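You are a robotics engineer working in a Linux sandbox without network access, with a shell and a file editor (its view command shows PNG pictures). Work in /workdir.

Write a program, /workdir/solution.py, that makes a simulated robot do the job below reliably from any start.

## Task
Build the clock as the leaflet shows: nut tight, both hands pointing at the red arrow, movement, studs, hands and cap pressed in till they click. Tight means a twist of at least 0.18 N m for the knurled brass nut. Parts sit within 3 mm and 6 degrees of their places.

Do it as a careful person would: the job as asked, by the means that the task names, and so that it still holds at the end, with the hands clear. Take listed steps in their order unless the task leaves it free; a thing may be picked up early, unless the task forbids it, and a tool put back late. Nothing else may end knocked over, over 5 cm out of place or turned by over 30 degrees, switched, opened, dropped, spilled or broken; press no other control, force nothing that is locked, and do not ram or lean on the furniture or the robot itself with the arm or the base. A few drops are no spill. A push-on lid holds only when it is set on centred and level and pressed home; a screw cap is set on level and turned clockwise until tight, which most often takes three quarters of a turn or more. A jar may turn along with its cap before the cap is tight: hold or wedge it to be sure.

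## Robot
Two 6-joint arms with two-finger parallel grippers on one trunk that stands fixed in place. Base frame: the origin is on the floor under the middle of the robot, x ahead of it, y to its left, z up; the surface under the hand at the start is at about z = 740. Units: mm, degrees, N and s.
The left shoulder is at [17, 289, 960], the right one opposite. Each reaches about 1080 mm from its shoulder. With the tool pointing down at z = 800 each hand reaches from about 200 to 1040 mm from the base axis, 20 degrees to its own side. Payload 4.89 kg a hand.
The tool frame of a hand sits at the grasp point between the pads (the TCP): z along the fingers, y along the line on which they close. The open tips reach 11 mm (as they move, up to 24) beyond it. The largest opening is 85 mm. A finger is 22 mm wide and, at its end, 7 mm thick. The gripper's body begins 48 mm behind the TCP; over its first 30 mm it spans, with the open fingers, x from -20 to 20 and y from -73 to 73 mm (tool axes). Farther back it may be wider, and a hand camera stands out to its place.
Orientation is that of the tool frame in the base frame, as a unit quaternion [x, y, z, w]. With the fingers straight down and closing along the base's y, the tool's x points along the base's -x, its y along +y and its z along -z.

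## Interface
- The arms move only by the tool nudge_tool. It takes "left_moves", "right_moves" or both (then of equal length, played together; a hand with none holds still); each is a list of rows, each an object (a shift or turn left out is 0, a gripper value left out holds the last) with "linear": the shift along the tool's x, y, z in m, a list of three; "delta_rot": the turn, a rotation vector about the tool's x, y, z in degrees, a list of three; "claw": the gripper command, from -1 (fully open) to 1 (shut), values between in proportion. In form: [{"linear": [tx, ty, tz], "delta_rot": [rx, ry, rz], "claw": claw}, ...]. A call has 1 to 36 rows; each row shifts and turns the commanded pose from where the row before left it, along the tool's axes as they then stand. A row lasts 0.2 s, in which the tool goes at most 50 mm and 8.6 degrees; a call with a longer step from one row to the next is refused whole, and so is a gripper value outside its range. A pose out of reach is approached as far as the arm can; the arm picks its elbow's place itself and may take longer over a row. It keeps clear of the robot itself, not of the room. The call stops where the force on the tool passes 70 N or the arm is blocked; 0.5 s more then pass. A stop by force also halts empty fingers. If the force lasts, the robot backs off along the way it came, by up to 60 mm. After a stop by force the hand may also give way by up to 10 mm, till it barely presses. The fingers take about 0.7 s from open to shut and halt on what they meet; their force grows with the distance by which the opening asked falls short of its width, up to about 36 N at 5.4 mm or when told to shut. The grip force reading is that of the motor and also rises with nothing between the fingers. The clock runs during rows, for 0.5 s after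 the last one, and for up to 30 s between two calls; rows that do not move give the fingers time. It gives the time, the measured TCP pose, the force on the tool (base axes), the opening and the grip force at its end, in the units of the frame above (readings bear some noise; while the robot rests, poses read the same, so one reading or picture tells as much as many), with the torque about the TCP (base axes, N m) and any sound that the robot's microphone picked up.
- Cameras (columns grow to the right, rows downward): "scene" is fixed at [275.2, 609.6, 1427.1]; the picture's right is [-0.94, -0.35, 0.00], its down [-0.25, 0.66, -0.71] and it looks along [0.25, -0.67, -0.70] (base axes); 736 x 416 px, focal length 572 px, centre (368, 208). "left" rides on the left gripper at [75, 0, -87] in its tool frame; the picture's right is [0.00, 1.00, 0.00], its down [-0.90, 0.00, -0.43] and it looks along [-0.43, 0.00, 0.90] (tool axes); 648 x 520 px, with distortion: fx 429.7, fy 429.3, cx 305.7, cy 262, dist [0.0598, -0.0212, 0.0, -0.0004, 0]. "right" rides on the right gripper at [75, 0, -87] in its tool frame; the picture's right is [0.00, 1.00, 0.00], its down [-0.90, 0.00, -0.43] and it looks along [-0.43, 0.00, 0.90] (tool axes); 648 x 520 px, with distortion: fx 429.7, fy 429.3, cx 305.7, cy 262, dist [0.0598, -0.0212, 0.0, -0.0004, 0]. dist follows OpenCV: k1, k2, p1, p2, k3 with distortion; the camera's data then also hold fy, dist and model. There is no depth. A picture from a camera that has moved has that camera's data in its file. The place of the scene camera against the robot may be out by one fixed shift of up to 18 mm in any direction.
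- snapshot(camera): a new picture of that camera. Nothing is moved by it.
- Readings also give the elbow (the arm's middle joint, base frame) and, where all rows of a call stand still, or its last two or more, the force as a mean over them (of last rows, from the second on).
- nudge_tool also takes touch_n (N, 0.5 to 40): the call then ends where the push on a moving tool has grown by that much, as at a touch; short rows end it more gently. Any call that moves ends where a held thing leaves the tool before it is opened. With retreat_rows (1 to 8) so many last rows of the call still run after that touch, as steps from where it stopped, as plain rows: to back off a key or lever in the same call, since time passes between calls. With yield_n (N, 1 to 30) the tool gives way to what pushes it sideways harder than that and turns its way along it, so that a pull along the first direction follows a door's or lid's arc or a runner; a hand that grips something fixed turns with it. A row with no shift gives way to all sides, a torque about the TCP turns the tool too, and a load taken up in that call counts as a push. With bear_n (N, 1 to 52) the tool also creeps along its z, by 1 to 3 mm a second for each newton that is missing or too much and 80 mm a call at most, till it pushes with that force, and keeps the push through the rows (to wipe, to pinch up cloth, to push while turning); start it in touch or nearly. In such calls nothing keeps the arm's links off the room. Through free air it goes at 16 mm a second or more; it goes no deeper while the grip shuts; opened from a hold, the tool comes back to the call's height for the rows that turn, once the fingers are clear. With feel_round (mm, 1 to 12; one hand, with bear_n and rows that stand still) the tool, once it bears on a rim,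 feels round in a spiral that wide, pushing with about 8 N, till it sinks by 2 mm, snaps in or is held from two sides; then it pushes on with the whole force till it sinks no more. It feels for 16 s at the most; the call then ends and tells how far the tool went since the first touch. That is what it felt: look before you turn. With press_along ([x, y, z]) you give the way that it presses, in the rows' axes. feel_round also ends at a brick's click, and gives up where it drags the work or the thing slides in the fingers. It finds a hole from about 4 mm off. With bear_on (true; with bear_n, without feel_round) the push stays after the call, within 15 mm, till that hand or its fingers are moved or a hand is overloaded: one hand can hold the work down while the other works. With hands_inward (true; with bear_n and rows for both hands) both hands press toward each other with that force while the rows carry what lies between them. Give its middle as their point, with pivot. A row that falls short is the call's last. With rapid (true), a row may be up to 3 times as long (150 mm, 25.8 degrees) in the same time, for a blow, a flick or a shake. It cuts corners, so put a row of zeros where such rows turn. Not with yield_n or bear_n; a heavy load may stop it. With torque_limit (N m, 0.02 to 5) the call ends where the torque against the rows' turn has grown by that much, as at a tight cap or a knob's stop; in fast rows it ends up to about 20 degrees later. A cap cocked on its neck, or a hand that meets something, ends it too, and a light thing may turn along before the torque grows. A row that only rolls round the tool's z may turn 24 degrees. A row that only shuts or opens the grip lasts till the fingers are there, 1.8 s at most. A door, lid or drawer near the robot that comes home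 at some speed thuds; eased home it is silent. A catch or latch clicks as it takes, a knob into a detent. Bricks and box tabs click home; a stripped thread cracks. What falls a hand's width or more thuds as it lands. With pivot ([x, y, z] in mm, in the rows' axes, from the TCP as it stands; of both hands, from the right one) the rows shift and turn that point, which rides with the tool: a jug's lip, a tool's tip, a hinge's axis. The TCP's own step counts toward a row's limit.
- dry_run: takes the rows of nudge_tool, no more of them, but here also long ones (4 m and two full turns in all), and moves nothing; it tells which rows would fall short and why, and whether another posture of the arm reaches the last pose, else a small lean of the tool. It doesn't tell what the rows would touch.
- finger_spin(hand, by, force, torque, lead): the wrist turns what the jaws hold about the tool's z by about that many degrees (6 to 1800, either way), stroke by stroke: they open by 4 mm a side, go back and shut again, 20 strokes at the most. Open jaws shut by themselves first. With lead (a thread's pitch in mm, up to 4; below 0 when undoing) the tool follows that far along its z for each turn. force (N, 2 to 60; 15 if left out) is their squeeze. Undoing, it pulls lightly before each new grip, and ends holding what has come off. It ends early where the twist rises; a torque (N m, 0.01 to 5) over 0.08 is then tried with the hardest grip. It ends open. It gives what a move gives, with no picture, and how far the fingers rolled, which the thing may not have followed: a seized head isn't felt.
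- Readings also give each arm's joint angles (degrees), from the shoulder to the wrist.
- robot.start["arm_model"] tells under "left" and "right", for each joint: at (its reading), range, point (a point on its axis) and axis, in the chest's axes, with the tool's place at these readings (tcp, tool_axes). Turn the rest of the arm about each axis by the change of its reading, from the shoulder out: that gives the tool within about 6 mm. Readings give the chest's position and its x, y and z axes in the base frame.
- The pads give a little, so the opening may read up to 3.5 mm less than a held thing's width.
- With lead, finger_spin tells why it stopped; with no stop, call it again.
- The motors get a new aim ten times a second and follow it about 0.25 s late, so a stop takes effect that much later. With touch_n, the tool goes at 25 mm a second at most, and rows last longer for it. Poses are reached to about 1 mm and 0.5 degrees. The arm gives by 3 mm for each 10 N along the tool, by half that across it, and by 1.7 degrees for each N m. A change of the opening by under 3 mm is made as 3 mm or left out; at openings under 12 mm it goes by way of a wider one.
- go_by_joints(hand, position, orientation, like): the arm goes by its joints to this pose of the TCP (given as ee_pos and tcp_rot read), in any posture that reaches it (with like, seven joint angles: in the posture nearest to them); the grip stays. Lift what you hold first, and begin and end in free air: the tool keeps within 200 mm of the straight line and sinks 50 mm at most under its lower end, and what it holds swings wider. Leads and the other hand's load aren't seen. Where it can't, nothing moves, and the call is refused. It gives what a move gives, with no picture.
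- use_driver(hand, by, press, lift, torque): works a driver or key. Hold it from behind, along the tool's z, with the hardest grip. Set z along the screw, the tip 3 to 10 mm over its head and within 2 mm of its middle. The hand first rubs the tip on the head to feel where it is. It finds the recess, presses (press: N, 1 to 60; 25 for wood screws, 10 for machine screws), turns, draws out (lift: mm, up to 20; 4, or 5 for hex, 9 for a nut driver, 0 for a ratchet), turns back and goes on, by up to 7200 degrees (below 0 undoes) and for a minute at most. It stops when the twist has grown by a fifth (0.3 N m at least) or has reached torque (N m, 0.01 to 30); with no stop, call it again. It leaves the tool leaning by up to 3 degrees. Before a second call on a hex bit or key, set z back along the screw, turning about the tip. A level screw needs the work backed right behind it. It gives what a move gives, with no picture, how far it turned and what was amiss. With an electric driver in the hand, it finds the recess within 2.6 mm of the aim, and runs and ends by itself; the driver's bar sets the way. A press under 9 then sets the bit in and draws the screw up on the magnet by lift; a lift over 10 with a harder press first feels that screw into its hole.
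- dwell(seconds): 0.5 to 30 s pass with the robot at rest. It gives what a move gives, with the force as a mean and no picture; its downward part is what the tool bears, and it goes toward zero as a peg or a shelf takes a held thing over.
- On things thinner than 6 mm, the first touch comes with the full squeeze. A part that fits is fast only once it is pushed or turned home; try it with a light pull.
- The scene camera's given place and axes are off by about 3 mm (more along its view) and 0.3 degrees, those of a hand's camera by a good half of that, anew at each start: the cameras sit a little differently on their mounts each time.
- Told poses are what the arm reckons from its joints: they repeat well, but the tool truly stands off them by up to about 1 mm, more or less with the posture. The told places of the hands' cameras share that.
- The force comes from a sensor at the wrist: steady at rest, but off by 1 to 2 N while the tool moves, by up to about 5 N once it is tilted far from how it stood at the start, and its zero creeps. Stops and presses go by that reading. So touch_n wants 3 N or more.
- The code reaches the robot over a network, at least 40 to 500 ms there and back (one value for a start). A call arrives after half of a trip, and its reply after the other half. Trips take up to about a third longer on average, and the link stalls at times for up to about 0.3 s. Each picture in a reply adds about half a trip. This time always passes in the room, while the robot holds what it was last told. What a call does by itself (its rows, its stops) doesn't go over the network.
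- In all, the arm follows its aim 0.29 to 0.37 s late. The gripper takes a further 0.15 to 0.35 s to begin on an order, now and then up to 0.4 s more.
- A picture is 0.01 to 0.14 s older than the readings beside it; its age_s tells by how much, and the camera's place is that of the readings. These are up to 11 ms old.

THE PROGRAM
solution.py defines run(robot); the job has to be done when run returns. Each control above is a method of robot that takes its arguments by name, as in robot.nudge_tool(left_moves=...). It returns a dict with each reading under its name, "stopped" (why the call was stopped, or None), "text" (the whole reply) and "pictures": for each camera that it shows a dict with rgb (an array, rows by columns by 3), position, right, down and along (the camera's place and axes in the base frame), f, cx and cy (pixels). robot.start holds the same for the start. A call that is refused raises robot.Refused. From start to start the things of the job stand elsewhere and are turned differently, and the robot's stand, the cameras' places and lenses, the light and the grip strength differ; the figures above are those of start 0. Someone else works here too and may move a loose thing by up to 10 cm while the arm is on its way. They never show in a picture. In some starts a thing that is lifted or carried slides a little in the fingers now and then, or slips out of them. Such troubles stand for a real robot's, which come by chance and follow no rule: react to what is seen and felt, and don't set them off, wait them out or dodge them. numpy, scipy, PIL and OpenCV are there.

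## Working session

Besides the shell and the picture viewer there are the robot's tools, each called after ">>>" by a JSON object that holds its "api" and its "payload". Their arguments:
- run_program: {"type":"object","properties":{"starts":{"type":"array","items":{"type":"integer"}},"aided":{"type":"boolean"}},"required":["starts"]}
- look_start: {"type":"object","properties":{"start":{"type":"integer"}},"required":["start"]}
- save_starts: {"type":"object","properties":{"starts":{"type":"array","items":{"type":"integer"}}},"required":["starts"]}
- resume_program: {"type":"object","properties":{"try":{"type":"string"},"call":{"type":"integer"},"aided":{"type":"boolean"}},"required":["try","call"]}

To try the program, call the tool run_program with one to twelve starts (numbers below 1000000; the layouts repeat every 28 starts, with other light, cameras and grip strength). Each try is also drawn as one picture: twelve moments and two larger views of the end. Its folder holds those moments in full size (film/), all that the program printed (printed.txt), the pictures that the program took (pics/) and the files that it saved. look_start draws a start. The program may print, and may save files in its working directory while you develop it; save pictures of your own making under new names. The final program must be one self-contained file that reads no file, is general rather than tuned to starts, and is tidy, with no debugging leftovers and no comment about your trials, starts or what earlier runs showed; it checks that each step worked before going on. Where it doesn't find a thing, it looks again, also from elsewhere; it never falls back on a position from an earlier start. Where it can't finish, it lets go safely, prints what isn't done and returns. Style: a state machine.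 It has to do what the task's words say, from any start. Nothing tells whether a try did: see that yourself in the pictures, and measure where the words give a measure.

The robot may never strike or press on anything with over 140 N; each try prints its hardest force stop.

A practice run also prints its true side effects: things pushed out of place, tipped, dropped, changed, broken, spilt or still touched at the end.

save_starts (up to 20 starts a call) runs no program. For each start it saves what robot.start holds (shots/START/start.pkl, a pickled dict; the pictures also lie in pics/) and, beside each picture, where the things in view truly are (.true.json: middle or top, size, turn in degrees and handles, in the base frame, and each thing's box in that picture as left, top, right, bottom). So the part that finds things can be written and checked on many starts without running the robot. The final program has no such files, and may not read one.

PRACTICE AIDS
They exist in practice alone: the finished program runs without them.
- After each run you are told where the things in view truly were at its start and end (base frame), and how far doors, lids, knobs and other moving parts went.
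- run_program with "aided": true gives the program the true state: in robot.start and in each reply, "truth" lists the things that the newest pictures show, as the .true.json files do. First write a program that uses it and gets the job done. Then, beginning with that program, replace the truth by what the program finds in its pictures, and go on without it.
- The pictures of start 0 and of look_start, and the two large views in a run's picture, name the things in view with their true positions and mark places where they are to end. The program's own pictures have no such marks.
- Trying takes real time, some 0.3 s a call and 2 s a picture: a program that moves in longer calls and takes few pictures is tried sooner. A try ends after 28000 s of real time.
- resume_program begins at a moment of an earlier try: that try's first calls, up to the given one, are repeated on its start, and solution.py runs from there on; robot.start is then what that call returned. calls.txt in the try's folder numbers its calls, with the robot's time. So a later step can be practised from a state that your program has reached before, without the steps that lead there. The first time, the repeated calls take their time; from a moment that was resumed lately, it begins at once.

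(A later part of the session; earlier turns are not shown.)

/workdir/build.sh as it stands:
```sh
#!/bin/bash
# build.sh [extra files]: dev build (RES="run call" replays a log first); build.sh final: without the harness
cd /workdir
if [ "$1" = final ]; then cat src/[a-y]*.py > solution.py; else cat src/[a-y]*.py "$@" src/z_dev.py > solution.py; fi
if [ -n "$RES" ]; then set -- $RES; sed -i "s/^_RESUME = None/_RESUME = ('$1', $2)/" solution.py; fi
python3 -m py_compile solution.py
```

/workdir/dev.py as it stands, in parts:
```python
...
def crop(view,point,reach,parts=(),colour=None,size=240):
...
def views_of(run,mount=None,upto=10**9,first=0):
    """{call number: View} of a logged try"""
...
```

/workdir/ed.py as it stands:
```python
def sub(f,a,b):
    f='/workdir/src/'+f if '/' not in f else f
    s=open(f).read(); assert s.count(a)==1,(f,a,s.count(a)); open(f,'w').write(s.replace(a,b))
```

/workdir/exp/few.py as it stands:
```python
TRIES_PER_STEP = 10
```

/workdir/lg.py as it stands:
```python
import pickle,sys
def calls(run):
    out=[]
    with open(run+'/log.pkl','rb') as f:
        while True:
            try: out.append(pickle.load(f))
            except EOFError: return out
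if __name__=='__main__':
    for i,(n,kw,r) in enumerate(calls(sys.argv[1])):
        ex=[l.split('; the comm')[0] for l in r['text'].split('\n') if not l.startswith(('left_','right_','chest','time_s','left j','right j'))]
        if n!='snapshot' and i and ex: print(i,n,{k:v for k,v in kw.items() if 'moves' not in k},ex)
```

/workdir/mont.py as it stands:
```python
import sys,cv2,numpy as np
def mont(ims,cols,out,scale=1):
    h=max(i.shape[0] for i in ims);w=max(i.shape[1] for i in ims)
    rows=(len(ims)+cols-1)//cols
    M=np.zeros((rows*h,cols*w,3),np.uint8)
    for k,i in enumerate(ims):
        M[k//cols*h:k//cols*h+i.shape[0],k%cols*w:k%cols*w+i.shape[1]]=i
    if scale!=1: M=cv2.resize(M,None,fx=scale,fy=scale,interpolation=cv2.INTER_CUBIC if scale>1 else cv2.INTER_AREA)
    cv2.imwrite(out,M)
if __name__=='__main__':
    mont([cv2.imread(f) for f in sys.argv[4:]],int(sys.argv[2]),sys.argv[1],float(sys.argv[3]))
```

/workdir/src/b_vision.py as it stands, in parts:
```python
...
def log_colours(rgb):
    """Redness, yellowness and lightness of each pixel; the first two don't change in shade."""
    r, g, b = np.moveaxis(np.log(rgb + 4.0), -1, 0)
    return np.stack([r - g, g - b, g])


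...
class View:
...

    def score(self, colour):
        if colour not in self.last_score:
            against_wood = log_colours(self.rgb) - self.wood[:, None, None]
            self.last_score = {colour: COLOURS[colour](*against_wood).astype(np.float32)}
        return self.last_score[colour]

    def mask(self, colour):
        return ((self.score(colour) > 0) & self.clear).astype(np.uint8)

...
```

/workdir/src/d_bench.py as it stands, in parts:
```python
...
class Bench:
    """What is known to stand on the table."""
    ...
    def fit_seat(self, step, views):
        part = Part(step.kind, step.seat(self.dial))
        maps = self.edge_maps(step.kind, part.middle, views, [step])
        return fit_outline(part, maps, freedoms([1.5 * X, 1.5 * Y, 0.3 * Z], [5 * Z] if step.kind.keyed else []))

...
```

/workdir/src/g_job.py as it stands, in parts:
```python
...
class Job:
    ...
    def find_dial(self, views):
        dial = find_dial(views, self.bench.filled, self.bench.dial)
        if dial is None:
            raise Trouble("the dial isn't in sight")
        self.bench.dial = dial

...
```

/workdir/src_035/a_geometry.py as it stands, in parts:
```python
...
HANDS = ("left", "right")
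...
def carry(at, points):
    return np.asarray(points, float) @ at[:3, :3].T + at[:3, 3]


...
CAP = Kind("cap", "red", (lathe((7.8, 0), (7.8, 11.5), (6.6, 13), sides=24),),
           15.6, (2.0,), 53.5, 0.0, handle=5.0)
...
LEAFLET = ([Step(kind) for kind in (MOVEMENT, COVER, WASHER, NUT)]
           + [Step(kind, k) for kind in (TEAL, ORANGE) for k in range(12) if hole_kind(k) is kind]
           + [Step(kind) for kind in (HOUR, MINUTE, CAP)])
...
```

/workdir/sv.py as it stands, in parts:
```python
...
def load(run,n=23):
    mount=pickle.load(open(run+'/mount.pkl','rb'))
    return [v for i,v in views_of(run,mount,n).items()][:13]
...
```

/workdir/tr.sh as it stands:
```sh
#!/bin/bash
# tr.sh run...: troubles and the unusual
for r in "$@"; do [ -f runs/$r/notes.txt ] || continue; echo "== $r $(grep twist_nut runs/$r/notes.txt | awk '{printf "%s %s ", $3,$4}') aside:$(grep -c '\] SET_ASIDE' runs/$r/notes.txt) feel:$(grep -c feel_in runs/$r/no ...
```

View /workdir/v/m.png

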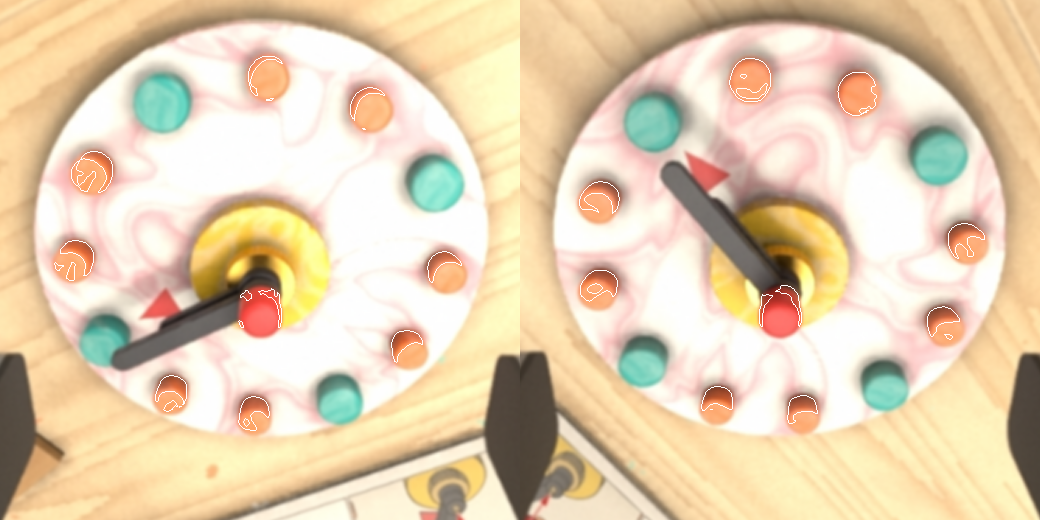

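```bash
cd /workdir; ls shots | wc -l; ls shots | tr '\n' ' '; cat > t.py <<'EOF'
from dev import *
out=[]
seen=set()
for d in sorted(glob.glob('shots/*'))+sorted(glob.glob('runs/*')):
    s=d.split('start')[-1].split('/')[-1]
    if s in seen: continue
    fs=[sorted(glob.glob(d+f'/pics/*_{h}.png'))[:1] for h in HANDS]
    if not all(fs): continue
    seen.add(s)
    for f in fs:
        im=cv2.imread(f[0])[:,:,::-1]
        out.append((s,f[0][-9:-4],*np.median(im[40:330,40:600].reshape(-1,3),axis=0).astype(int)))
out.sort(key=lambda o:-o[2]-o[3]/1000)
print(len(out))
for o in out[:16]+out[-4:]: print(*o)
EOF
python3 t.py
```

```text
40
0 1 10 11 12 13 14 15 16 17 18 19 2 20 21 22 23 24 25 26 27 28 29 3 30 31 32 33 34 35 36 37 38 39 4 5 6 7 8 9 146
129 right 250 211 157
8 _left 228 184 129
34 right 221 185 142
48 _left 218 180 134
51 right 216 186 142
34 _left 215 184 137
19 _left 214 179 136
43 _left 213 185 149
9 _left 211 169 118
19 right 209 165 117
31 _left 208 181 151
46 right 208 169 121
24 _left 204 176 138
77 _left 203 162 112
56 right 202 170 134
0 right 201 164 115
11 right 135 108 80
22 right 134 113 87
21 _left 131 114 87
6 right 120 98 73
```

```bash
cd /workdir; cat > t2.py <<'EOF'
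from ed import sub
sub('b_vision.py' if 'def score' in open('src/b_vision.py').read() else 'a_geometry.py','''            against_wood = log_colours(self.rgb) - self.wood[:, None, None]
''','''            against_wood = log_colours(self.rgb) - self.wood[:, None, None]
            if colour == "orange":
                against_wood[0] += 0.12 * (self.rgb[..., 0] > 250)      # overexposed, so redder than it shows
''')
EOF
python3 t2.py; cat > t.py <<'EOF'
from dev import *
run='035_start129'
mount=pickle.load(open(f'runs/{run}/mount.pkl','rb'))
ims=[]
for a,b in((564,568),(576,580)):
    V=views_of('runs/'+run,mount,b,a); vs=[v for i,v in V.items() if i>a]
    b=Bench(); b.dial=d=find_dial(vs,list(range(12)),None); b.done=list(LEAFLET)
    print([round(b.fit_seat(s,vs).misfit,2) for s in LEAFLET if s.kind.pin or s.kind is CAP])
ims=[crop(vs[0],carry(d,16*Z),110,colour='orange',size=480)]
V=views_of('runs/'+run,mount,15,0)
for i,v in V.items():
    if v.hand=='right':
        im=np.uint8(v.rgb)[:,:,::-1].copy(); cv2.drawContours(im,cv2.findContours(v.mask('orange'),cv2.RETR_LIST,cv2.CHAIN_APPROX_NONE)[0],-1,(255,0,0),1)
        ims.append(im[:480,60:600])
cv2.imwrite('v/m.png',np.hstack([ims[0],ims[2],ims[4]]))
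EOF
python3 t.py
```

```text
[0.15, 0.15, 0.21, 0.19, 0.1, 0.08, 0.22, 0.21, 0.22, 0.24, 0.19, 0.21, 0.09]
[0.15, 0.15, 0.2, 0.16, 0.06, 0.07, 0.18, 0.18, 0.2, 0.21, 0.16, 0.17, 0.08]
```

View /workdir/v/m.png

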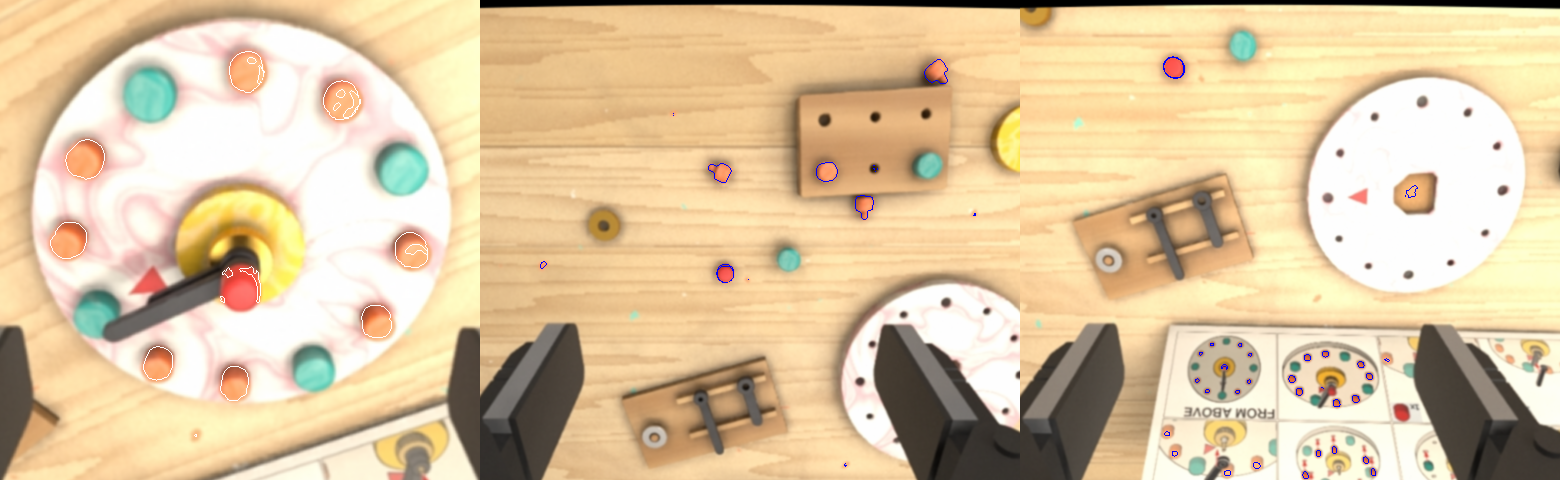

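```bash
cd /workdir; ./build.sh exp/drop.py exp/trace.py exp/few.py
```

```text
(no output)
```

>>> {"api": "run_program", "payload": {"starts": [0,1,2,4,7,9,11,13], "aided": true}}

```text
start 0: the program ran to its end; ended at 746 s after 276 calls; force stops 0; side effects: none; picture: runs/037_start0/film.png
truly, at the start (base frame, mm): marbled clock dial middle [656.0, -22.0, 748.0], turned 179.0 degrees; yellow centre cover middle [690.0, 269.0, 745.0], turned 112.0 degrees; steel washer middle [709.0, -291.0, 758.0], turned -80.0 degrees; small orange stud middle [473.0, 234.0, 748.0], turned -94.0 degrees; large teal stud middle [454.0, 76.0, 750.0], turned -92.0 degrees; small orange stud middle [496.0, 138.0, 748.0], turned 57.0 degrees; small orange stud middle [558.0, 288.0, 748.0], turned 142.0 degrees; small orange stud middle [625.0, 186.0, 748.0], turned 29.0 degrees; large teal stud middle [583.0, 138.0, 760.0], turned -90.0 degrees; small orange stud middle [436.0, -141.0, 750.0], turned 143.0 degrees; small orange stud middle [541.0, -220.0, 760.0], turned -90.0 degrees; large teal stud middle [488.0, -285.0, 750.0], turned 53.0 degrees; large teal stud middle [583.0, -178.0, 760.0], turned -90.0 degrees; small orange stud middle [583.0, -220.0, 760.0], turned -90.0 degrees; small orange stud middle [616.0, -259.0, 748.0], turned -166.0 degrees; clock movement middle [723.0, 139.0, 758.0], turned -15.0 degrees
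truly, at the end (base frame, mm): marbled clock dial middle [657.0, -22.0, 748.0], turned 179.0 degrees; yellow centre cover middle [656.0, -22.0, 762.0], turned 125.0 degrees; steel washer middle [730.0, -281.0, 749.0], turned -55.0 degrees; small orange stud middle [625.0, 186.0, 748.0], turned 29.0 degrees; small orange stud middle [436.0, -141.0, 750.0], turned 143.0 degrees; small orange stud middle [541.0, -220.0, 760.0], turned -90.0 degrees; large teal stud middle [488.0, -285.0, 750.0], turned 53.0 degrees; small orange stud middle [583.0, -220.0, 760.0], turned -90.0 degrees; small orange stud middle [616.0, -259.0, 748.0], turned -166.0 degrees; clock movement middle [657.0, -22.0, 773.0], turned 179.0 degrees; knurled brass nut middle [403.0, -306.0, 744.0], turned 122.0 degrees; short hour hand middle [682.0, -191.0, 759.0], turned -81.0 degrees; long minute hand middle [700.0, -234.0, 759.0], turned -81.0 degrees; red end cap middle [678.0, -348.0, 746.0], turned 140.0 degrees; long white wall middle [620.0, 425.0, 774.0], turned -90.0 degrees; wall holder middle [596.0, 425.0, 750.0], turned -90.0 degrees
real time 1384 s, cpu 288 s

start 1: the program ran to its end; ended at 899 s after 417 calls; force stops 0; side effects: none; picture: runs/037_start1/film.png
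truly, at the start (base frame, mm): marbled clock dial middle [572.0, 23.0, 748.0], turned -90.0 degrees; yellow centre cover middle [402.0, 67.0, 745.0], turned -56.0 degrees; steel washer middle [675.0, -215.0, 758.0], turned -90.0 degrees; small orange stud middle [488.0, 303.0, 748.0], turned -54.0 degrees; large teal stud middle [401.0, 192.0, 750.0], turned 75.0 degrees; small orange stud middle [362.0, 120.0, 748.0], turned -8.0 degrees; small orange stud middle [619.0, 260.0, 748.0], turned 116.0 degrees; small orange stud middle [583.0, 230.0, 760.0], turned -90.0 degrees; large teal stud middle [679.0, 161.0, 750.0], turned 72.0 degrees; small orange stud middle [474.0, -132.0, 748.0], turned 144.0 degrees; small orange stud middle [542.0, -167.0, 760.0], turned -81.0 degrees; large teal stud middle [481.0, -302.0, 750.0], turned 8.0 degrees; large teal stud middle [576.0, -118.0, 760.0], turned -81.0 degrees; small orange stud middle [583.0, -160.0, 760.0], turned -81.0 degrees; small orange stud middle [590.0, -201.0, 760.0], turned -81.0 degrees; clock movement middle [773.0, 185.0, 766.0], turned -69.0 degrees
truly, at the end (base frame, mm): marbled clock dial middle [572.0, 22.0, 748.0], turned -90.0 degrees; yellow centre cover middle [573.0, 23.0, 762.0], turned -55.0 degrees; small orange stud middle [488.0, 303.0, 748.0], turned -54.0 degrees; large teal stud middle [401.0, 192.0, 750.0], turned 75.0 degrees; small orange stud middle [362.0, 120.0, 748.0], turned -8.0 degrees; small orange stud middle [619.0, 260.0, 748.0], turned 116.0 degrees; small orange stud middle [583.0, 230.0, 760.0], turned -90.0 degrees; large teal stud middle [679.0, 161.0, 750.0], turned 72.0 degrees; small orange stud middle [474.0, -132.0, 748.0], turned 144.0 degrees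; small orange stud middle [542.0, -167.0, 760.0], turned -81.0 degrees; large teal stud middle [481.0, -302.0, 750.0], turned 8.0 degrees; large teal stud middle [576.0, -118.0, 760.0], turned -81.0 degrees; small orange stud middle [583.0, -160.0, 760.0], turned -81.0 degrees; small orange stud middle [590.0, -201.0, 760.0], turned -81.0 degrees; knurled brass nut middle [572.0, 22.0, 774.0], turned -37.0 degrees; short hour hand middle [638.0, -99.0, 756.0], turned -64.0 degrees
real time 1639 s, cpu 352 s

start 2: the program ran to its end; ended at 1478 s after 575 calls; force stops 0; side effects: none; picture: runs/037_start2/film.png
truly, at the start (base frame, mm): marbled clock dial middle [702.0, -34.0, 748.0], turned -85.0 degrees; yellow centre cover middle [442.0, 274.0, 745.0], turned 109.0 degrees; steel washer middle [714.0, -294.0, 758.0], turned -90.0 degrees; small orange stud middle [480.0, 251.0, 748.0], turned -79.0 degrees; large teal stud middle [481.0, 118.0, 760.0], turned -106.0 degrees; small orange stud middle [449.0, 48.0, 748.0], turned -108.0 degrees; small orange stud middle [634.0, 196.0, 748.0], turned 150.0 degrees; small orange stud middle [521.0, 106.0, 760.0], turned -106.0 degrees; large teal stud middle [619.0, 145.0, 750.0], turned -51.0 degrees; small orange stud middle [495.0, -177.0, 748.0], turned -65.0 degrees; small orange stud middle [541.0, -220.0, 760.0], turned -90.0 degrees; large teal stud middle [579.0, -319.0, 750.0], turned -148.0 degrees; large teal stud middle [583.0, -178.0, 760.0], turned -90.0 degrees; small orange stud middle [618.0, -245.0, 748.0], turned 91.0 degrees; small orange stud middle [583.0, -262.0, 760.0], turned -90.0 degrees; clock movement middle [760.0, 190.0, 758.0], turned 66.0 degrees
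truly, at the end (base frame, mm): marbled clock dial middle [701.0, -34.0, 748.0], turned -85.0 degrees; yellow centre cover middle [700.0, -34.0, 762.0], turned 75.0 degrees; steel washer middle [701.0, -34.0, 769.0], turned -86.0 degrees; small orange stud middle [480.0, 251.0, 748.0], turned -79.0 degrees; large teal stud middle [481.0, 118.0, 760.0], turned -106.0 degrees; small orange stud middle [449.0, 48.0, 748.0], turned -108.0 degrees; small orange stud middle [634.0, 196.0, 748.0], turned 150.0 degrees; small orange stud middle [521.0, 106.0, 760.0], turned -106.0 degrees; large teal stud middle [619.0, 145.0, 750.0], turned -51.0 degrees; small orange stud middle [495.0, -177.0, 748.0], turned -65.0 degrees; small orange stud middle [541.0, -220.0, 760.0], turned -90.0 degrees; large teal stud middle [579.0, -319.0, 750.0], turned -148.0 degrees; large teal stud middle [583.0, -178.0, 760.0], turned -90.0 degrees; small orange stud middle [618.0, -245.0, 748.0], turned 91.0 degrees; small orange stud middle [583.0, -262.0, 760.0], turned -90.0 degrees; clock movement middle [701.0, -34.0, 773.0], turned -85.0 degrees
real time 3173 s, cpu 258 s

start 4: the program ran to its end; ended at 679 s after 289 calls; force stops 0; side effects: none; picture: runs/037_start4/film.png
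truly, at the start (base frame, mm): marbled clock dial middle [634.0, 36.0, 748.0], turned -86.0 degrees; yellow centre cover middle [738.0, 285.0, 745.0], turned -94.0 degrees; steel washer middle [685.0, -234.0, 758.0], turned -95.0 degrees; small orange stud middle [551.0, 318.0, 748.0], turned -42.0 degrees; large teal stud middle [496.0, 264.0, 760.0], turned -119.0 degrees; small orange stud middle [498.0, 155.0, 748.0], turned 44.0 degrees; small orange stud middle [712.0, 293.0, 758.0], turned -130.0 degrees; small orange stud middle [568.0, 232.0, 748.0], turned -164.0 degrees; large teal stud middle [633.0, 219.0, 750.0], turned 44.0 degrees; small orange stud middle [539.0, -115.0, 748.0], turned -143.0 degrees; small orange stud middle [487.0, -191.0, 748.0], turned 91.0 degrees; large teal stud middle [562.0, -281.0, 750.0], turned 178.0 degrees; large teal stud middle [598.0, -144.0, 760.0], turned -90.0 degrees; small orange stud middle [598.0, -186.0, 760.0], turned -90.0 degrees; small orange stud middle [599.0, -228.0, 760.0], turned -90.0 degrees; clock movement middle [716.0, 199.0, 758.0], turned 0.0 degrees
truly, at the end (base frame, mm): marbled clock dial middle [634.0, 36.0, 748.0], turned -86.0 degrees; yellow centre cover middle [635.0, 36.0, 762.0], turned -35.0 degrees; steel washer middle [681.0, -193.0, 749.0], turned -69.0 degrees; small orange stud middle [551.0, 318.0, 748.0], turned -42.0 degrees; large teal stud middle [496.0, 264.0, 760.0], turned -119.0 degrees; small orange stud middle [498.0, 155.0, 748.0], turned 44.0 degrees; small orange stud middle [696.0, 182.0, 748.0], turned -105.0 degrees; small orange stud middle [568.0, 232.0, 748.0], turned -164.0 degrees; large teal stud middle [633.0, 219.0, 750.0], turned 44.0 degrees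; small orange stud middle [539.0, -115.0, 748.0], turned -143.0 degrees; small orange stud middle [487.0, -191.0, 748.0], turned 91.0 degrees; large teal stud middle [562.0, -281.0, 750.0], turned 178.0 degrees; small orange stud middle [599.0, -228.0, 760.0], turned -90.0 degrees; clock movement middle [634.0, 36.0, 773.0], turned -87.0 degrees; knurled brass nut middle [480.0, -319.0, 744.0], turned 136.0 degrees; short hour hand middle [453.0, 33.0, 743.0], turned -45.0 degrees
real time 1263 s, cpu 264 s

start 7: the program ran to its end; ended at 720 s after 262 calls; force stops 0; side effects: none; picture: runs/037_start7/film.png
truly, at the start (base frame, mm): marbled clock dial middle [695.0, -23.0, 748.0], turned 19.0 degrees; yellow centre cover middle [778.0, 255.0, 745.0], turned -178.0 degrees; steel washer middle [784.0, -287.0, 758.0], turned -90.0 degrees; small orange stud middle [645.0, 276.0, 748.0], turned 19.0 degrees; large teal stud middle [548.0, 133.0, 750.0], turned 2.0 degrees; small orange stud middle [596.0, 147.0, 748.0], turned -52.0 degrees; small orange stud middle [676.0, 240.0, 760.0], turned -92.0 degrees; small orange stud middle [675.0, 198.0, 760.0], turned -92.0 degrees; large teal stud middle [674.0, 156.0, 760.0], turned -92.0 degrees; small orange stud middle [588.0, -174.0, 748.0], turned 111.0 degrees; small orange stud middle [607.0, -231.0, 748.0], turned 57.0 degrees; large teal stud middle [566.0, -321.0, 750.0], turned 27.0 degrees; large teal stud middle [683.0, -178.0, 760.0], turned -90.0 degrees; small orange stud middle [683.0, -220.0, 760.0], turned -90.0 degrees; small orange stud middle [659.0, -341.0, 750.0], turned -142.0 degrees; clock movement middle [764.0, 149.0, 766.0], turned -67.0 degrees
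truly, at the end (base frame, mm): marbled clock dial middle [695.0, -23.0, 748.0], turned 19.0 degrees; yellow centre cover middle [696.0, -23.0, 762.0], turned 173.0 degrees; steel washer middle [746.0, -150.0, 746.0], turned -31.0 degrees; small orange stud middle [645.0, 276.0, 748.0], turned 19.0 degrees; large teal stud middle [548.0, 133.0, 750.0], turned 2.0 degrees; small orange stud middle [596.0, 147.0, 748.0], turned -52.0 degrees; small orange stud middle [676.0, 240.0, 760.0], turned -92.0 degrees; small orange stud middle [675.0, 198.0, 760.0], turned -92.0 degrees; large teal stud middle [674.0, 156.0, 760.0], turned -92.0 degrees; small orange stud middle [588.0, -174.0, 748.0], turned 111.0 degrees; small orange stud middle [607.0, -231.0, 748.0], turned 57.0 degrees; large teal stud middle [566.0, -321.0, 750.0], turned 27.0 degrees; large teal stud middle [683.0, -178.0, 760.0], turned -90.0 degrees; small orange stud middle [683.0, -220.0, 760.0], turned -90.0 degrees; small orange stud middle [659.0, -341.0, 750.0], turned -142.0 degrees; clock movement middle [695.0, -23.0, 773.0], turned 19.0 degrees
real time 1298 s, cpu 290 s

start 9: the program ran to its end; ended at 1331 s after 555 calls; force stops 0; side effects: none; picture: runs/037_start9/film.png
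truly, at the start (base frame, mm): marbled clock dial middle [741.0, 36.0, 748.0], turned 86.0 degrees; yellow centre cover middle [774.0, 321.0, 745.0], turned -81.0 degrees; steel washer middle [776.0, -227.0, 758.0], turned -96.0 degrees; small orange stud middle [629.0, 272.0, 760.0], turned -89.0 degrees; large teal stud middle [630.0, 230.0, 760.0], turned -89.0 degrees; small orange stud middle [570.0, 194.0, 748.0], turned 61.0 degrees; small orange stud middle [752.0, 313.0, 758.0], turned 14.0 degrees; small orange stud middle [720.0, 226.0, 748.0], turned 157.0 degrees; large teal stud middle [755.0, 181.0, 750.0], turned -137.0 degrees; small orange stud middle [595.0, -116.0, 748.0], turned 58.0 degrees; small orange stud middle [599.0, -190.0, 748.0], turned -169.0 degrees; large teal stud middle [589.0, -241.0, 750.0], turned -83.0 degrees; large teal stud middle [694.0, -109.0, 760.0], turned -91.0 degrees; small orange stud middle [693.0, -151.0, 760.0], turned -91.0 degrees; small orange stud middle [705.0, -269.0, 750.0], turned 39.0 degrees; clock movement middle [818.0, 205.0, 758.0], turned -88.0 degrees
truly, at the end (base frame, mm): marbled clock dial middle [742.0, 37.0, 748.0], turned 85.0 degrees; yellow centre cover middle [742.0, 38.0, 762.0], turned -76.0 degrees; small orange stud middle [629.0, 272.0, 760.0], turned -89.0 degrees; large teal stud middle [630.0, 230.0, 760.0], turned -89.0 degrees; small orange stud middle [570.0, 194.0, 748.0], turned 61.0 degrees; small orange stud middle [597.0, 101.0, 748.0], turned -98.0 degrees; small orange stud middle [720.0, 226.0, 748.0], turned 157.0 degrees; large teal stud middle [755.0, 181.0, 750.0], turned -137.0 degrees; small orange stud middle [595.0, -116.0, 748.0], turned 58.0 degrees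; small orange stud middle [599.0, -190.0, 748.0], turned -169.0 degrees; large teal stud middle [589.0, -241.0, 750.0], turned -83.0 degrees; large teal stud middle [694.0, -109.0, 760.0], turned -91.0 degrees; small orange stud middle [693.0, -151.0, 760.0], turned -91.0 degrees; small orange stud middle [634.0, -222.0, 748.0], turned -46.0 degrees; clock movement middle [742.0, 37.0, 773.0], turned 85.0 degrees; knurled brass nut middle [742.0, 37.0, 774.0], turned 112.0 degrees
real time 2299 s, cpu 367 s

start 11: the program ran to its end; ended at 917 s after 379 calls; force stops 0; side effects: none; picture: runs/037_start11/film.png
truly, at the start (base frame, mm): marbled clock dial middle [589.0, -16.0, 748.0], turned 85.0 degrees; yellow centre cover middle [750.0, 37.0, 745.0], turned -139.0 degrees; steel washer middle [788.0, -293.0, 758.0], turned -98.0 degrees; small orange stud middle [525.0, 207.0, 748.0], turned -79.0 degrees; large teal stud middle [589.0, 187.0, 760.0], turned -77.0 degrees; small orange stud middle [526.0, 156.0, 748.0], turned 92.0 degrees; small orange stud middle [658.0, 297.0, 748.0], turned -66.0 degrees; small orange stud middle [663.0, 199.0, 748.0], turned -180.0 degrees; large teal stud middle [640.0, 156.0, 760.0], turned -77.0 degrees; small orange stud middle [600.0, -167.0, 748.0], turned 67.0 degrees; small orange stud middle [522.0, -232.0, 750.0], turned -146.0 degrees; large teal stud middle [567.0, -298.0, 759.0], turned -5.0 degrees; large teal stud middle [666.0, -186.0, 750.0], turned -96.0 degrees; small orange stud middle [670.0, -226.0, 748.0], turned 106.0 degrees; small orange stud middle [666.0, -279.0, 750.0], turned 105.0 degrees; clock movement middle [733.0, 191.0, 766.0], turned -85.0 degrees
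truly, at the end (base frame, mm): marbled clock dial middle [589.0, -18.0, 748.0], turned 84.0 degrees; yellow centre cover middle [590.0, -18.0, 762.0], turned -134.0 degrees; small orange stud middle [525.0, 207.0, 748.0], turned -79.0 degrees; large teal stud middle [589.0, 187.0, 760.0], turned -77.0 degrees; small orange stud middle [526.0, 156.0, 748.0], turned 92.0 degrees; small orange stud middle [658.0, 297.0, 748.0], turned -66.0 degrees; small orange stud middle [663.0, 199.0, 748.0], turned -180.0 degrees; large teal stud middle [640.0, 156.0, 760.0], turned -77.0 degrees; small orange stud middle [600.0, -167.0, 748.0], turned 67.0 degrees; small orange stud middle [522.0, -232.0, 750.0], turned -146.0 degrees; large teal stud middle [567.0, -298.0, 759.0], turned -5.0 degrees; large teal stud middle [666.0, -186.0, 750.0], turned -96.0 degrees; small orange stud middle [670.0, -226.0, 748.0], turned 106.0 degrees; small orange stud middle [666.0, -279.0, 750.0], turned 105.0 degrees; clock movement middle [589.0, -18.0, 773.0], turned 85.0 degrees; knurled brass nut middle [589.0, -18.0, 774.0], turned 165.0 degrees
real time 1546 s, cpu 248 s

start 13: the program ran to its end; ended at 625 s after 272 calls; force stops 0; side effects: none; picture: runs/037_start13/film.png
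truly, at the start (base frame, mm): marbled clock dial middle [804.0, -40.0, 748.0], turned 179.0 degrees; yellow centre cover middle [802.0, 235.0, 745.0], turned 134.0 degrees; steel washer middle [785.0, -330.0, 758.0], turned -104.0 degrees; small orange stud middle [639.0, 280.0, 748.0], turned 161.0 degrees; large teal stud middle [517.0, 108.0, 750.0], turned 161.0 degrees; small orange stud middle [588.0, 141.0, 748.0], turned 97.0 degrees; small orange stud middle [668.0, 259.0, 748.0], turned 120.0 degrees; small orange stud middle [722.0, 168.0, 748.0], turned -59.0 degrees; large teal stud middle [683.0, 138.0, 760.0], turned -90.0 degrees; small orange stud middle [572.0, -188.0, 750.0], turned 175.0 degrees; small orange stud middle [625.0, -263.0, 760.0], turned -88.0 degrees; large teal stud middle [535.0, -151.0, 750.0], turned 168.0 degrees; large teal stud middle [661.0, -77.0, 750.0], turned 70.0 degrees; small orange stud middle [667.0, -262.0, 760.0], turned -88.0 degrees; small orange stud middle [668.0, -304.0, 760.0], turned -88.0 degrees; clock movement middle [654.0, 24.0, 758.0], turned -46.0 degrees
truly, at the end (base frame, mm): marbled clock dial middle [804.0, -40.0, 748.0], turned 179.0 degrees; yellow centre cover middle [804.0, -40.0, 762.0], turned 128.0 degrees; steel washer middle [785.0, -330.0, 758.0], turned -104.0 degrees; small orange stud middle [639.0, 280.0, 748.0], turned 161.0 degrees; large teal stud middle [517.0, 108.0, 750.0], turned 161.0 degrees; small orange stud middle [588.0, 141.0, 748.0], turned 97.0 degrees; small orange stud middle [668.0, 259.0, 748.0], turned 120.0 degrees; small orange stud middle [722.0, 168.0, 748.0], turned -59.0 degrees; large teal stud middle [683.0, 138.0, 760.0], turned -90.0 degrees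; small orange stud middle [572.0, -188.0, 750.0], turned 175.0 degrees; small orange stud middle [625.0, -263.0, 760.0], turned -88.0 degrees; large teal stud middle [535.0, -151.0, 750.0], turned 168.0 degrees; large teal stud middle [661.0, -77.0, 750.0], turned 70.0 degrees; small orange stud middle [667.0, -262.0, 760.0], turned -88.0 degrees; small orange stud middle [668.0, -304.0, 760.0], turned -88.0 degrees; clock movement middle [804.0, -40.0, 773.0], turned 179.0 degrees
real time 1153 s, cpu 235 s
```

```bash
cd /workdir; ./tr.sh 037_start{0,1,2,4,7,9,11,13} | awk '{k=$0; sub(/^\[[0-9]*\] /,"",k); if(k==p){n++}else{ if(n)print "   (x" n+1 ")"; n=0; print}; p=k}'
```

```text
== 037_start0  aside:0 feel:1   0
[52] movement: it slipped out of the fingers
[112] cover: it slipped out of the fingers
[159] washer: it slipped out of the fingers
[183] washer: the fingers met something 3 mm too early
   (x3)
[258] washer: the fingers met something 4 mm too early
[275] Not done: washer, nut, teal 12, teal 3, teal 6, teal 9, orange 1, orange 2, orange 4, orange 5, orange 7, orange 8, orange 1
== 037_start1 True 0.28  aside:2 feel:1  [348] PRESS hour hand t773;[369] PRESS hour hand t800;[390] PRESS hour hand t837;[411] PRESS hour hand t876; 0
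[42] movement: it slipped out of the fingers
[69] movement: the fingers met something 7 mm too early
[133] cover: it slipped out of the fingers
[180] washer: it slipped out of the fingers
[225] nut: it slipped out of the fingers
[318] hour hand: it slipped out of the fingers
[353] hour hand: the finger tips find its seat -5 mm off its height
[374] hour hand: the finger tips find its seat -4 mm off its height
   (x2)
[416] hour hand: the finger tips find its seat -5 mm off its height
[416] Not done: teal 12, teal 3, teal 6, teal 9, orange 1, orange 2, orange 4, orange 5, orange 7, orange 8, orange 10, orange 11,
== 037_start2  aside:0 feel:1   0
[52] movement: it slipped out of the fingers
[102] cover: it slipped out of the fingers
[149] washer: it slipped out of the fingers
[194] nut: it slipped out of the fingers
[295] nut: it doesn't get tight
   (x4)
[574] Not done: nut, teal 12, teal 3, teal 6, teal 9, orange 1, orange 2, orange 4, orange 5, orange 7, orange 8, orange 10, orang
== 037_start4  aside:3 feel:1  [242] PRESS washer t571; 0
[52] movement: it slipped out of the fingers
[126] cover: it slipped out of the fingers
[173] washer: it slipped out of the fingers
[197] washer: the fingers met something 9 mm too early
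[247] washer: the finger tips find its seat -4 mm off its height
[271] washer: the fingers met something 10 mm too early
[288] Not done: washer, nut, teal 12, teal 3, teal 6, teal 9, orange 1, orange 2, orange 4, orange 5, orange 7, orange 8, orange 1
== 037_start7  aside:0 feel:1   0
[42] movement: it slipped out of the fingers
[91] cover: it slipped out of the fingers
[138] washer: it slipped out of the fingers
[164] washer: the fingers closed to 0 mm, not to 24 mm
   (x2)
[216] washer: the washer has been moved
[243] washer: the fingers closed to 0 mm, not to 24 mm
[261] Not done: washer, nut, teal 12, teal 3, teal 6, teal 9, orange 1, orange 2, orange 4, orange 5, orange 7, orange 8, orange 1
== 037_start9 True 0.24  aside:2 feel:5 -0.5 -1.2  [470] PRESS cap t1132;[491] PRESS cap t1173;[512] PRESS cap t1226;[533] PRESS cap t1277; 0
[52] movement: it slipped out of the fingers
[101] movement: it doesn't go into its seat
[167] cover: it slipped out of the fingers
[214] washer: it slipped out of the fingers
[259] nut: it slipped out of the fingers
[359] hour hand: it slipped out of the fingers
[406] minute hand: it slipped out of the fingers
[454] cap: it slipped out of the fingers
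[475] cap: the finger tips find its seat -5 mm off its height
[496] cap: the finger tips find its seat -4 mm off its height
   (x3)
[554] Not done: teal 12, teal 3, teal 6, teal 9, orange 1, orange 2, orange 4, orange 5, orange 7, orange 8, orange 10, orange 11,
== 037_start11 True 0.24  aside:0 feel:1   0
[42] movement: it slipped out of the fingers
[92] cover: it slipped out of the fingers
[137] washer: it slipped out of the fingers
[182] nut: it slipped out of the fingers
[282] hour hand: it slipped out of the fingers
[302] hour hand: the hour hand isn't where it was seen
   (x4)
[378] Not done: teal 12, teal 3, teal 6, teal 9, orange 1, orange 2, orange 4, orange 5, orange 7, orange 8, orange 10, orange 11,
== 037_start13  aside:0 feel:1  [152] PRESS washer t352; 0
[52] movement: it slipped out of the fingers
[101] cover: it slipped out of the fingers
[135] washer: none is in sight that can be grasped
[171] nut: it slipped out of the fingers
[191] nut: it isn't on its thread
   (x4)
[271] Not done: nut, teal 12, teal 3, teal 6, teal 9, orange 1, orange 2, orange 4, orange 5, orange 7, orange 8, orange 10, orang
```

```bash
cd /workdir; f(){ awk -v a=$2 -v b=$3 '{n=substr($1,2,length($1)-2)+0; if(n>=a&&n<=b)print}' runs/$1/notes.txt | sed -E 's/(tea|ora)\([^)]*\) ?//g' | cut -c1-${4:-230}; }; declare -f f > nf.sh; f 037_start13 0 200 | grep -v 'grip\|touch\|locate'
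```

```text
[0] SURVEY movement t0
[17] CALIBRATE movement t23
[30]    take_stock dial [803.7 -39.6 739.1] b-92.0 racks 2 rest True n=19 cov(802,236,5 t0 m0.08) mov(638,33,18 t90 m0.33) cap(714,-367,7 t0 m0.23) nut(614,-393,4 t0 m0.08) hou(782,-225,20 t0 m0.14) min(770,-268,20 t0 m0.13) was(7
[30]    errand G(left PASS_ON c16 open46 lean0 move([631.5  36.6 758. ] t90 b-29 m0.33))
[30] LOOK movement t48
[34]    look_closer move([632.1  36.7 758. ] t90 b-29 m0.21) err[-2.8  7.1  0. ] y-46 t90
[34]     G(left PASS_ON c15 open46 lean0 move([632.1  36.7 758. ] t90 b-29 m0.21))
[34] PICK movement t84
[36]    adjust [-0.4  0.1 -0.5] m0.19
[40] HAND_OVER movement t96
[44]    fit_held moved [-0.1  0.1 -1. ] turn 0.5 m0.36 err[ 0.4  6.2 -5.3] y90 t45
[50] SET_IN movement t116
[50]    DROP at row 12 of 14
[52] movement: it slipped out of the fingers
[52] RECOVER movement t123
[54] SURVEY movement t126
[70]    take_stock dial [804.6 -39.9 737.5] b-91.5 racks 2 rest True n=19 cov(802,236,5 t0 m0.07) mov(804,-41,16 t0 m0.26) cap(712,-367,7 t0 m0.26) nut(614,-393,4 t0 m0.08) hou(781,-225,20 t0 m0.15) min(770,-268,20 t0 m0.16) was(9
[70]    errand G(right SET_IN c0 open19 lean0 move([803.6 -40.7 747.8] t0 b-91 m0.26))
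[70] LOOK movement t150
[74]    look_closer move([802.9 -40.2 747.8] t0 b-93 m0.21) err[-0.9  0.  -0.1] y178 t0 cpu6
[74]     G(right SET_IN c0 open19 lean0 move([802.9 -40.2 747.8] t0 b-93 m0.21))
[74] PICK movement t186
[76]    adjust [-0.2  0.1 -0.1] m0.18
[80] SET_IN movement t204
[82]    fit_held moved [-0.3  0.5 -0.3] turn 0.0 m0.10 err[-0.6  0.5  0.5] y179 t0
[85]    feel_in [-0.6, -0.1, -7.0] | snap | it sank and bears again, or is held from two sides z786.7
[87] CHECK movement t215
[88]    fit_seat movement m0.19 d0.5 turn 0.0
[88]    errand G(left SET_IN c0 open67 lean0 cove([802.2 236.2 740. ] t0 b0 m0.07))
[88] LOOK cover t215
[93]    look_closer cove([802.6 236.  740. ] t0 b0 m0.05) err[0.6 1.  0. ] y134 t0
[93]     G(left SET_IN c0 open67 lean0 cove([802.6 236.  740. ] t0 b0 m0.05))
[93] PICK cover t227
[95]    adjust [-0.  -0.1 -0.1] m0.06
[99] SET_IN cover t237
[99]    DROP at row 3 of 8
[101] cover: it slipped out of the fingers
[101] RECOVER cover t242
[101] SURVEY cover t242
[117]    take_stock dial [804.7 -40.2 737.2] b-91.6 racks 2 rest True n=18 cov(802,143,5 t0 m0.07) cap(713,-367,7 t0 m0.21) nut(615,-394,4 t0 m0.13) hou(782,-225,20 t0 m0.12) min(771,-268,20 t0 m0.13) was(956,-97,18 t0 m0.01) cpu2
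[117]    errand G(left SET_IN c0 open67 lean0 cove([801.5 143.5 740. ] t0 b0 m0.07))
[117] LOOK cover t267
[122]    look_closer cove([802.1 143.  740. ] t0 b0 m0.05) err[0.1 1.  0. ] y129 t0
[122]     G(left SET_IN c0 open67 lean0 cove([802.1 143.  740. ] t0 b0 m0.05))
[122] PICK cover t300
[124]    adjust [-0.   0.  -0.2] m0.04
[128] SET_IN cover t310
[130]    fit_held moved [-0.1  0.3 -0.1] turn 0.0 m0.07 err[ 0.8  0.7 -0.4] y128 t0
[134] CHECK cover t323
[135]    fit_seat cover m0.06 d0.3 turn 0.0
[135]    errand None
[135] washer: none is in sight that can be grasped
[135] RECOVER washer t323
[136] SURVEY washer t327
[152]    take_stock dial [804.6 -39.9 737.5] b-91.5 racks 2 rest True n=17 cap(714,-367,7 t0 m0.23) nut(614,-393,4 t0 m0.08) hou(782,-225,20 t0 m0.11) min(771,-268,20 t0 m0.13) was(989,-154,18 t0 m0.02) cpu21
[152]    errand None cpu3
[152] PRESS washer t352
[157]    feel_top -2.29
[158]    errand G(right SET_IN c0 open38 lean0 nut([ 614.  -392.9  740. ] t0 b0 m0.08))
[158] LOOK nut t391
[163]    look_closer nut([ 616.3 -391.2  740. ] t0 b0 m0.19)
[163]     G(right SET_IN c0 open38 lean0 nut([ 616.3 -391.2  740. ] t0 b0 m0.19))
[163] PICK nut t402
[165]    adjust [-0.1 -0.2 -0.4] m0.12
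[169] SET_IN nut t412
[169]    DROP at row 9 of 12
[171] nut: it slipped out of the fingers
[171] RECOVER nut t418
[171] SURVEY nut t418
[187]    take_stock dial [804.6 -40.1 737.7] b-91.5 racks 2 rest True n=15 cap(712,-367,7 t0 m0.21) hou(781,-225,20 t0 m0.14) min(770,-268,20 t0 m0.14) cpu10
[187]    errand None
[187] TIGHTEN nut t442
[191]    feel_top -3.13
[191] nut: it isn't on its thread
[191] RECOVER nut t460
[192] SURVEY nut t461
```

```bash
cd /workdir; cat endv.py; python3 endv.py 037_start{0,1,2,4,7,9,11,13}; grep -h -B8 feel_top runs/03[0-7]*/notes.txt | grep 'feel_top\|\] PRESS\|TIGHTEN' | awk '/PRESS|TIGHTEN/{s=$2" "$3} /feel_top/{a[s]=a[s]" "$3} END{for(k in a)print k":"a[k]}' | cut -c1-700
```

```text
# endv.py RUN...: the last picture of each try, cut to the dial
import sys,re
from dev import *
ims=[]
for run in sys.argv[1:]:
    L=calls('runs/'+run); c=[i for i,(n,k,r) in enumerate(L) if n=='snapshot'][-2:]
    for i in c[-1:] if len(sys.argv)>4 else c:
        im=cv2.imdecode(list(L[i][2]['pictures'].values())[0]['rgb'],1)[60:440,110:500,::-1].copy()
        cv2.putText(im,run[4:],(5,22),0,0.7,(0,0,255),2); ims.append(im)
mont(ims,min(4,len(ims)),'v/m.png',1 if len(ims)<5 else 0.8)
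PRESS nut: -0.04 -0.01 -0.39 -0.76 0.03 0.17 -0.28 0.04 -0.02 0.29 -1.20 0.70 0.55 0.42 0.41 0.45 -0.50 -0.34 0.66 -0.44 -0.44 0.38 0.31 -0.86 0.59 0.42 -0.27 0.15 0.17 0.00 -0.24 0.48 0.50
PRESS teal: 8.00
TIGHTEN nut: 8.93 9.11 8.56 8.74 8.85 9.19 8.69 9.21 8.74 9.27 8.95 7.81 10.05 9.36 9.11 9.24 9.21 8.65 8.72 9.30 8.65 8.65 9.64 8.97 8.31 9.63 9.48 9.01 9.29 8.98 9.16 8.92 9.52 -3.13 -3.87 -4.02 -3.65 -0.21 -0.00 0.11 0.07 9.43
PRESS hour: 1.41 1.43 1.16 1.93 -4.15 -3.88 -3.76 -3.98 -4.62 -4.06 -4.30 -5.08
PRESS minute: 1.06
PRESS washer: -3.34 -2.65 -3.63 -3.50 -3.54 -2.29 -3.53
PRESS movement: -4.24 -3.37 -3.78 -4.52 -4.05 -3.86 -4.23
PRESS orange: 0.69
PRESS cap: -4.67 -4.36 -3.98 -3.50
```

View /workdir/v/m.png

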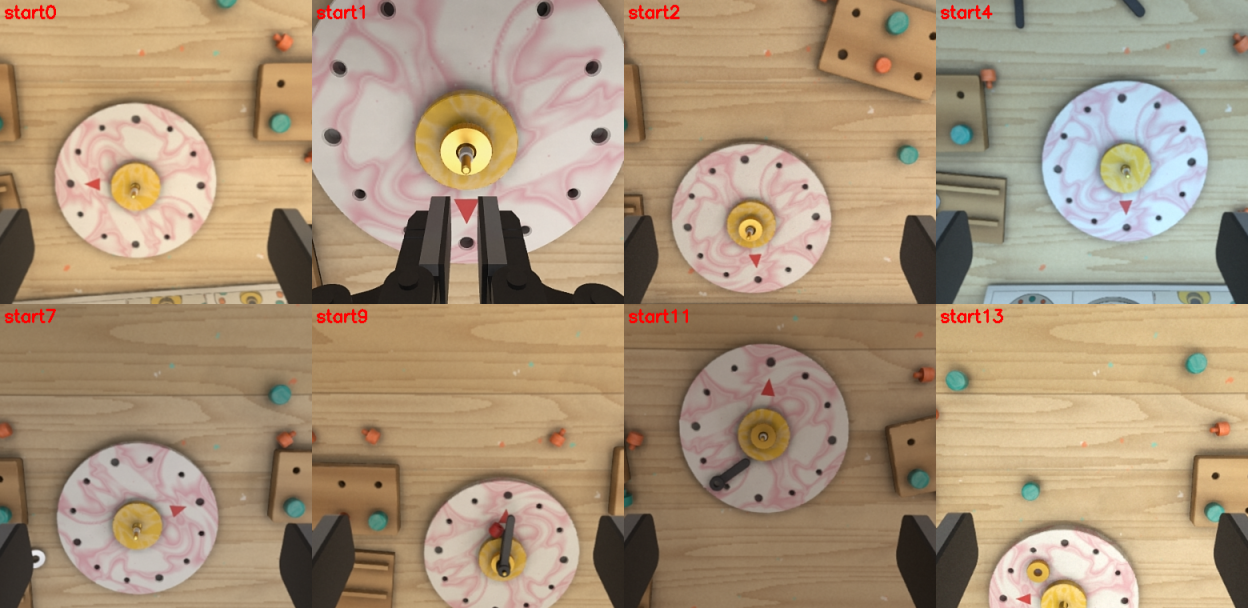

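```bash
cd /workdir; . nf.sh; f 037_start2 180 330 200 | grep -v 'touch\|locate'
```

```text
[181] CHECK washer t449
[182]    fit_seat washer m0.03 d0.3 turn 0.0
[182]    errand G(right SET_IN c16 open38 lean0 nut([ 625.5 -432.2  740. ] t0 b0 m0.06))
[182] LOOK nut t449
[186]    look_closer nut([ 625.6 -432.1  740. ] t0 b0 m0.05)
[186]     G(right SET_IN c16 open38 lean0 nut([ 625.6 -432.1  740. ] t0 b0 m0.05))
[186] PICK nut t457
[188]    adjust [0.1 0.  0. ] m0.14
[191]    grip right 28.0 40N
[192] SET_IN nut t468
[192]    DROP at row 8 of 12
[194] nut: it slipped out of the fingers
[194] RECOVER nut t474
[194] SURVEY nut t474
[210]    take_stock dial [700.2 -34.7 740.1] b5.1 racks 2 rest True n=16 cap(692,-384,6 t0 m0.02) nut(660,-158,4 t0 m0.18) hou(685,-192,20 t0 m0.10) min(685,-237,20 t0 m0.12) cpu12
[210]    errand G(right SET_IN c1 open38 lean0 nut([ 660.3 -157.5  740. ] t0 b0 m0.18))
[210] LOOK nut t497
[214]    look_closer nut([ 660.9 -157.6  740. ] t0 b0 m0.08)
[214]     G(right SET_IN c2 open38 lean0 nut([ 660.9 -157.6  740. ] t0 b0 m0.08))
[214] PICK nut t516
[216]    adjust [ 0.1 -0.  -0.1] m0.12
[219]    grip right 28.0 40N
[220] SET_IN nut t528
[222]    fit_held moved [-0.   0.1 -0.1] turn 0.0 m0.08
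[226] TIGHTEN nut t541
[230]    feel_top -0.21
[234]    grip right 28.0 40N
[234]    take_nut left -0.2 ahead 326 z 796.3
[238]    grip right 28.0 40N
[238]    take_nut left -0.2 ahead 326 z 796.5
[242]    grip right 28.0 40N
[242]    take_nut left -0.3 ahead 326 z 796.1
[246]    grip right 27.6 40N
[246]    take_nut left -0.4 ahead 326 z 795.7
[250]    grip right 27.6 40N
[250]    take_nut left -0.5 ahead 326 z 795.5
[254]    grip right 27.6 40N
[254]    take_nut left -0.6 ahead 326 z 795.7
[258]    grip right 27.6 39N
[258]    take_nut left -0.7 ahead 326 z 796.1
[262]    grip right 28.0 40N
[262]    take_nut left -0.8 ahead 326 z 796.0
[266]    grip right 28.0 40N
[266]    take_nut left -0.9 ahead 326 z 795.7
[270]    grip right 28.0 40N
[270]    take_nut left -1.2 ahead 326 z 795.8
[274]    grip right 28.0 39N
[274]    take_nut left -1.5 ahead 326 z 795.5
[278]    grip right 27.6 40N
[278]    take_nut left -1.5 ahead 326 z 795.4
[282]    grip right 27.6 40N
[282]    take_nut left -1.5 ahead 326 z 795.1
[286]    grip right 27.6 40N
[286]    take_nut left -1.6 ahead 326 z 795.6
[290]    grip right 28.0 40N
[290]    take_nut left -1.7 ahead 326 z 795.7
[294]    grip right 28.0 40N
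[294]    take_nut left -1.7 ahead 326 z 795.6
[295] nut: it doesn't get tight
[295] RECOVER nut t736
[297] SURVEY nut t740
[313]    take_stock dial [700.3 -34.5 740. ] b5.0 racks 2 rest True n=15 cap(692,-383,7 t0 m0.04) hou(685,-193,20 t0 m0.12) min(686,-238,20 t0 m0.12) cpu11
[313] TIGHTEN nut t765
[317]    feel_top -0.00
[321]    grip right 28.0 40N
[321]    take_nut left -0.0 ahead 326 z 795.9
[325]    grip right 28.0 40N
[325]    take_nut left -0.1 ahead 326 z 795.8
[329]    grip right 28.0 40N
[329]    take_nut left -0.2 ahead 326 z 795.7
```

```bash
cd /workdir; cat > tru.py <<'EOF'
# tru.py RUN name a b: changes in the true state of a thing
import sys
from lg import calls
run,name,a,b=sys.argv[1],sys.argv[2],int(sys.argv[3]),int(sys.argv[4]); last=None
for i,(n,kw,r) in enumerate(calls('runs/'+run)):
    if a<=i<=b:
        for t in r.get('truth') or []:
            if name in t['name']:
                s=([round(x) for x in t['centre']],round(t['yaw']),round(t['tilt']))
                if s!=last: print(i,t['name'],*s)
                last=s
EOF
python3 tru.py 037_start2 nut 180 240; for s in 1 9 11; do python3 tru.py 037_start$s nut 180 300 | head -8; done; cat > t.py <<'EOF'
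from dev import *
run='037_start2'
V=views_of('runs/'+run,pickle.load(open(f'runs/{run}/mount.pkl','rb')),232,180)
ims=[crop(V[i],np.array(c),22,size=300) for i,c in((184,(625.6,-432,744)),(186,(625.6,-432,744)),(212,(661,-157.6,744)),(214,(661,-157.6,744)))]
cv2.imwrite('v/m.png',np.hstack(ims))
EOF
python3 t.py
```

```text
180 knurled brass nut [719, -370, 744] 105 0
257 knurled brass nut [719, -370, 789] 105 0
258 knurled brass nut [705, -268, 744] 104 0
284 knurled brass nut [705, -268, 744] 103 0
285 knurled brass nut [705, -269, 789] 103 0
286 knurled brass nut [722, 78, 834] 129 0
```

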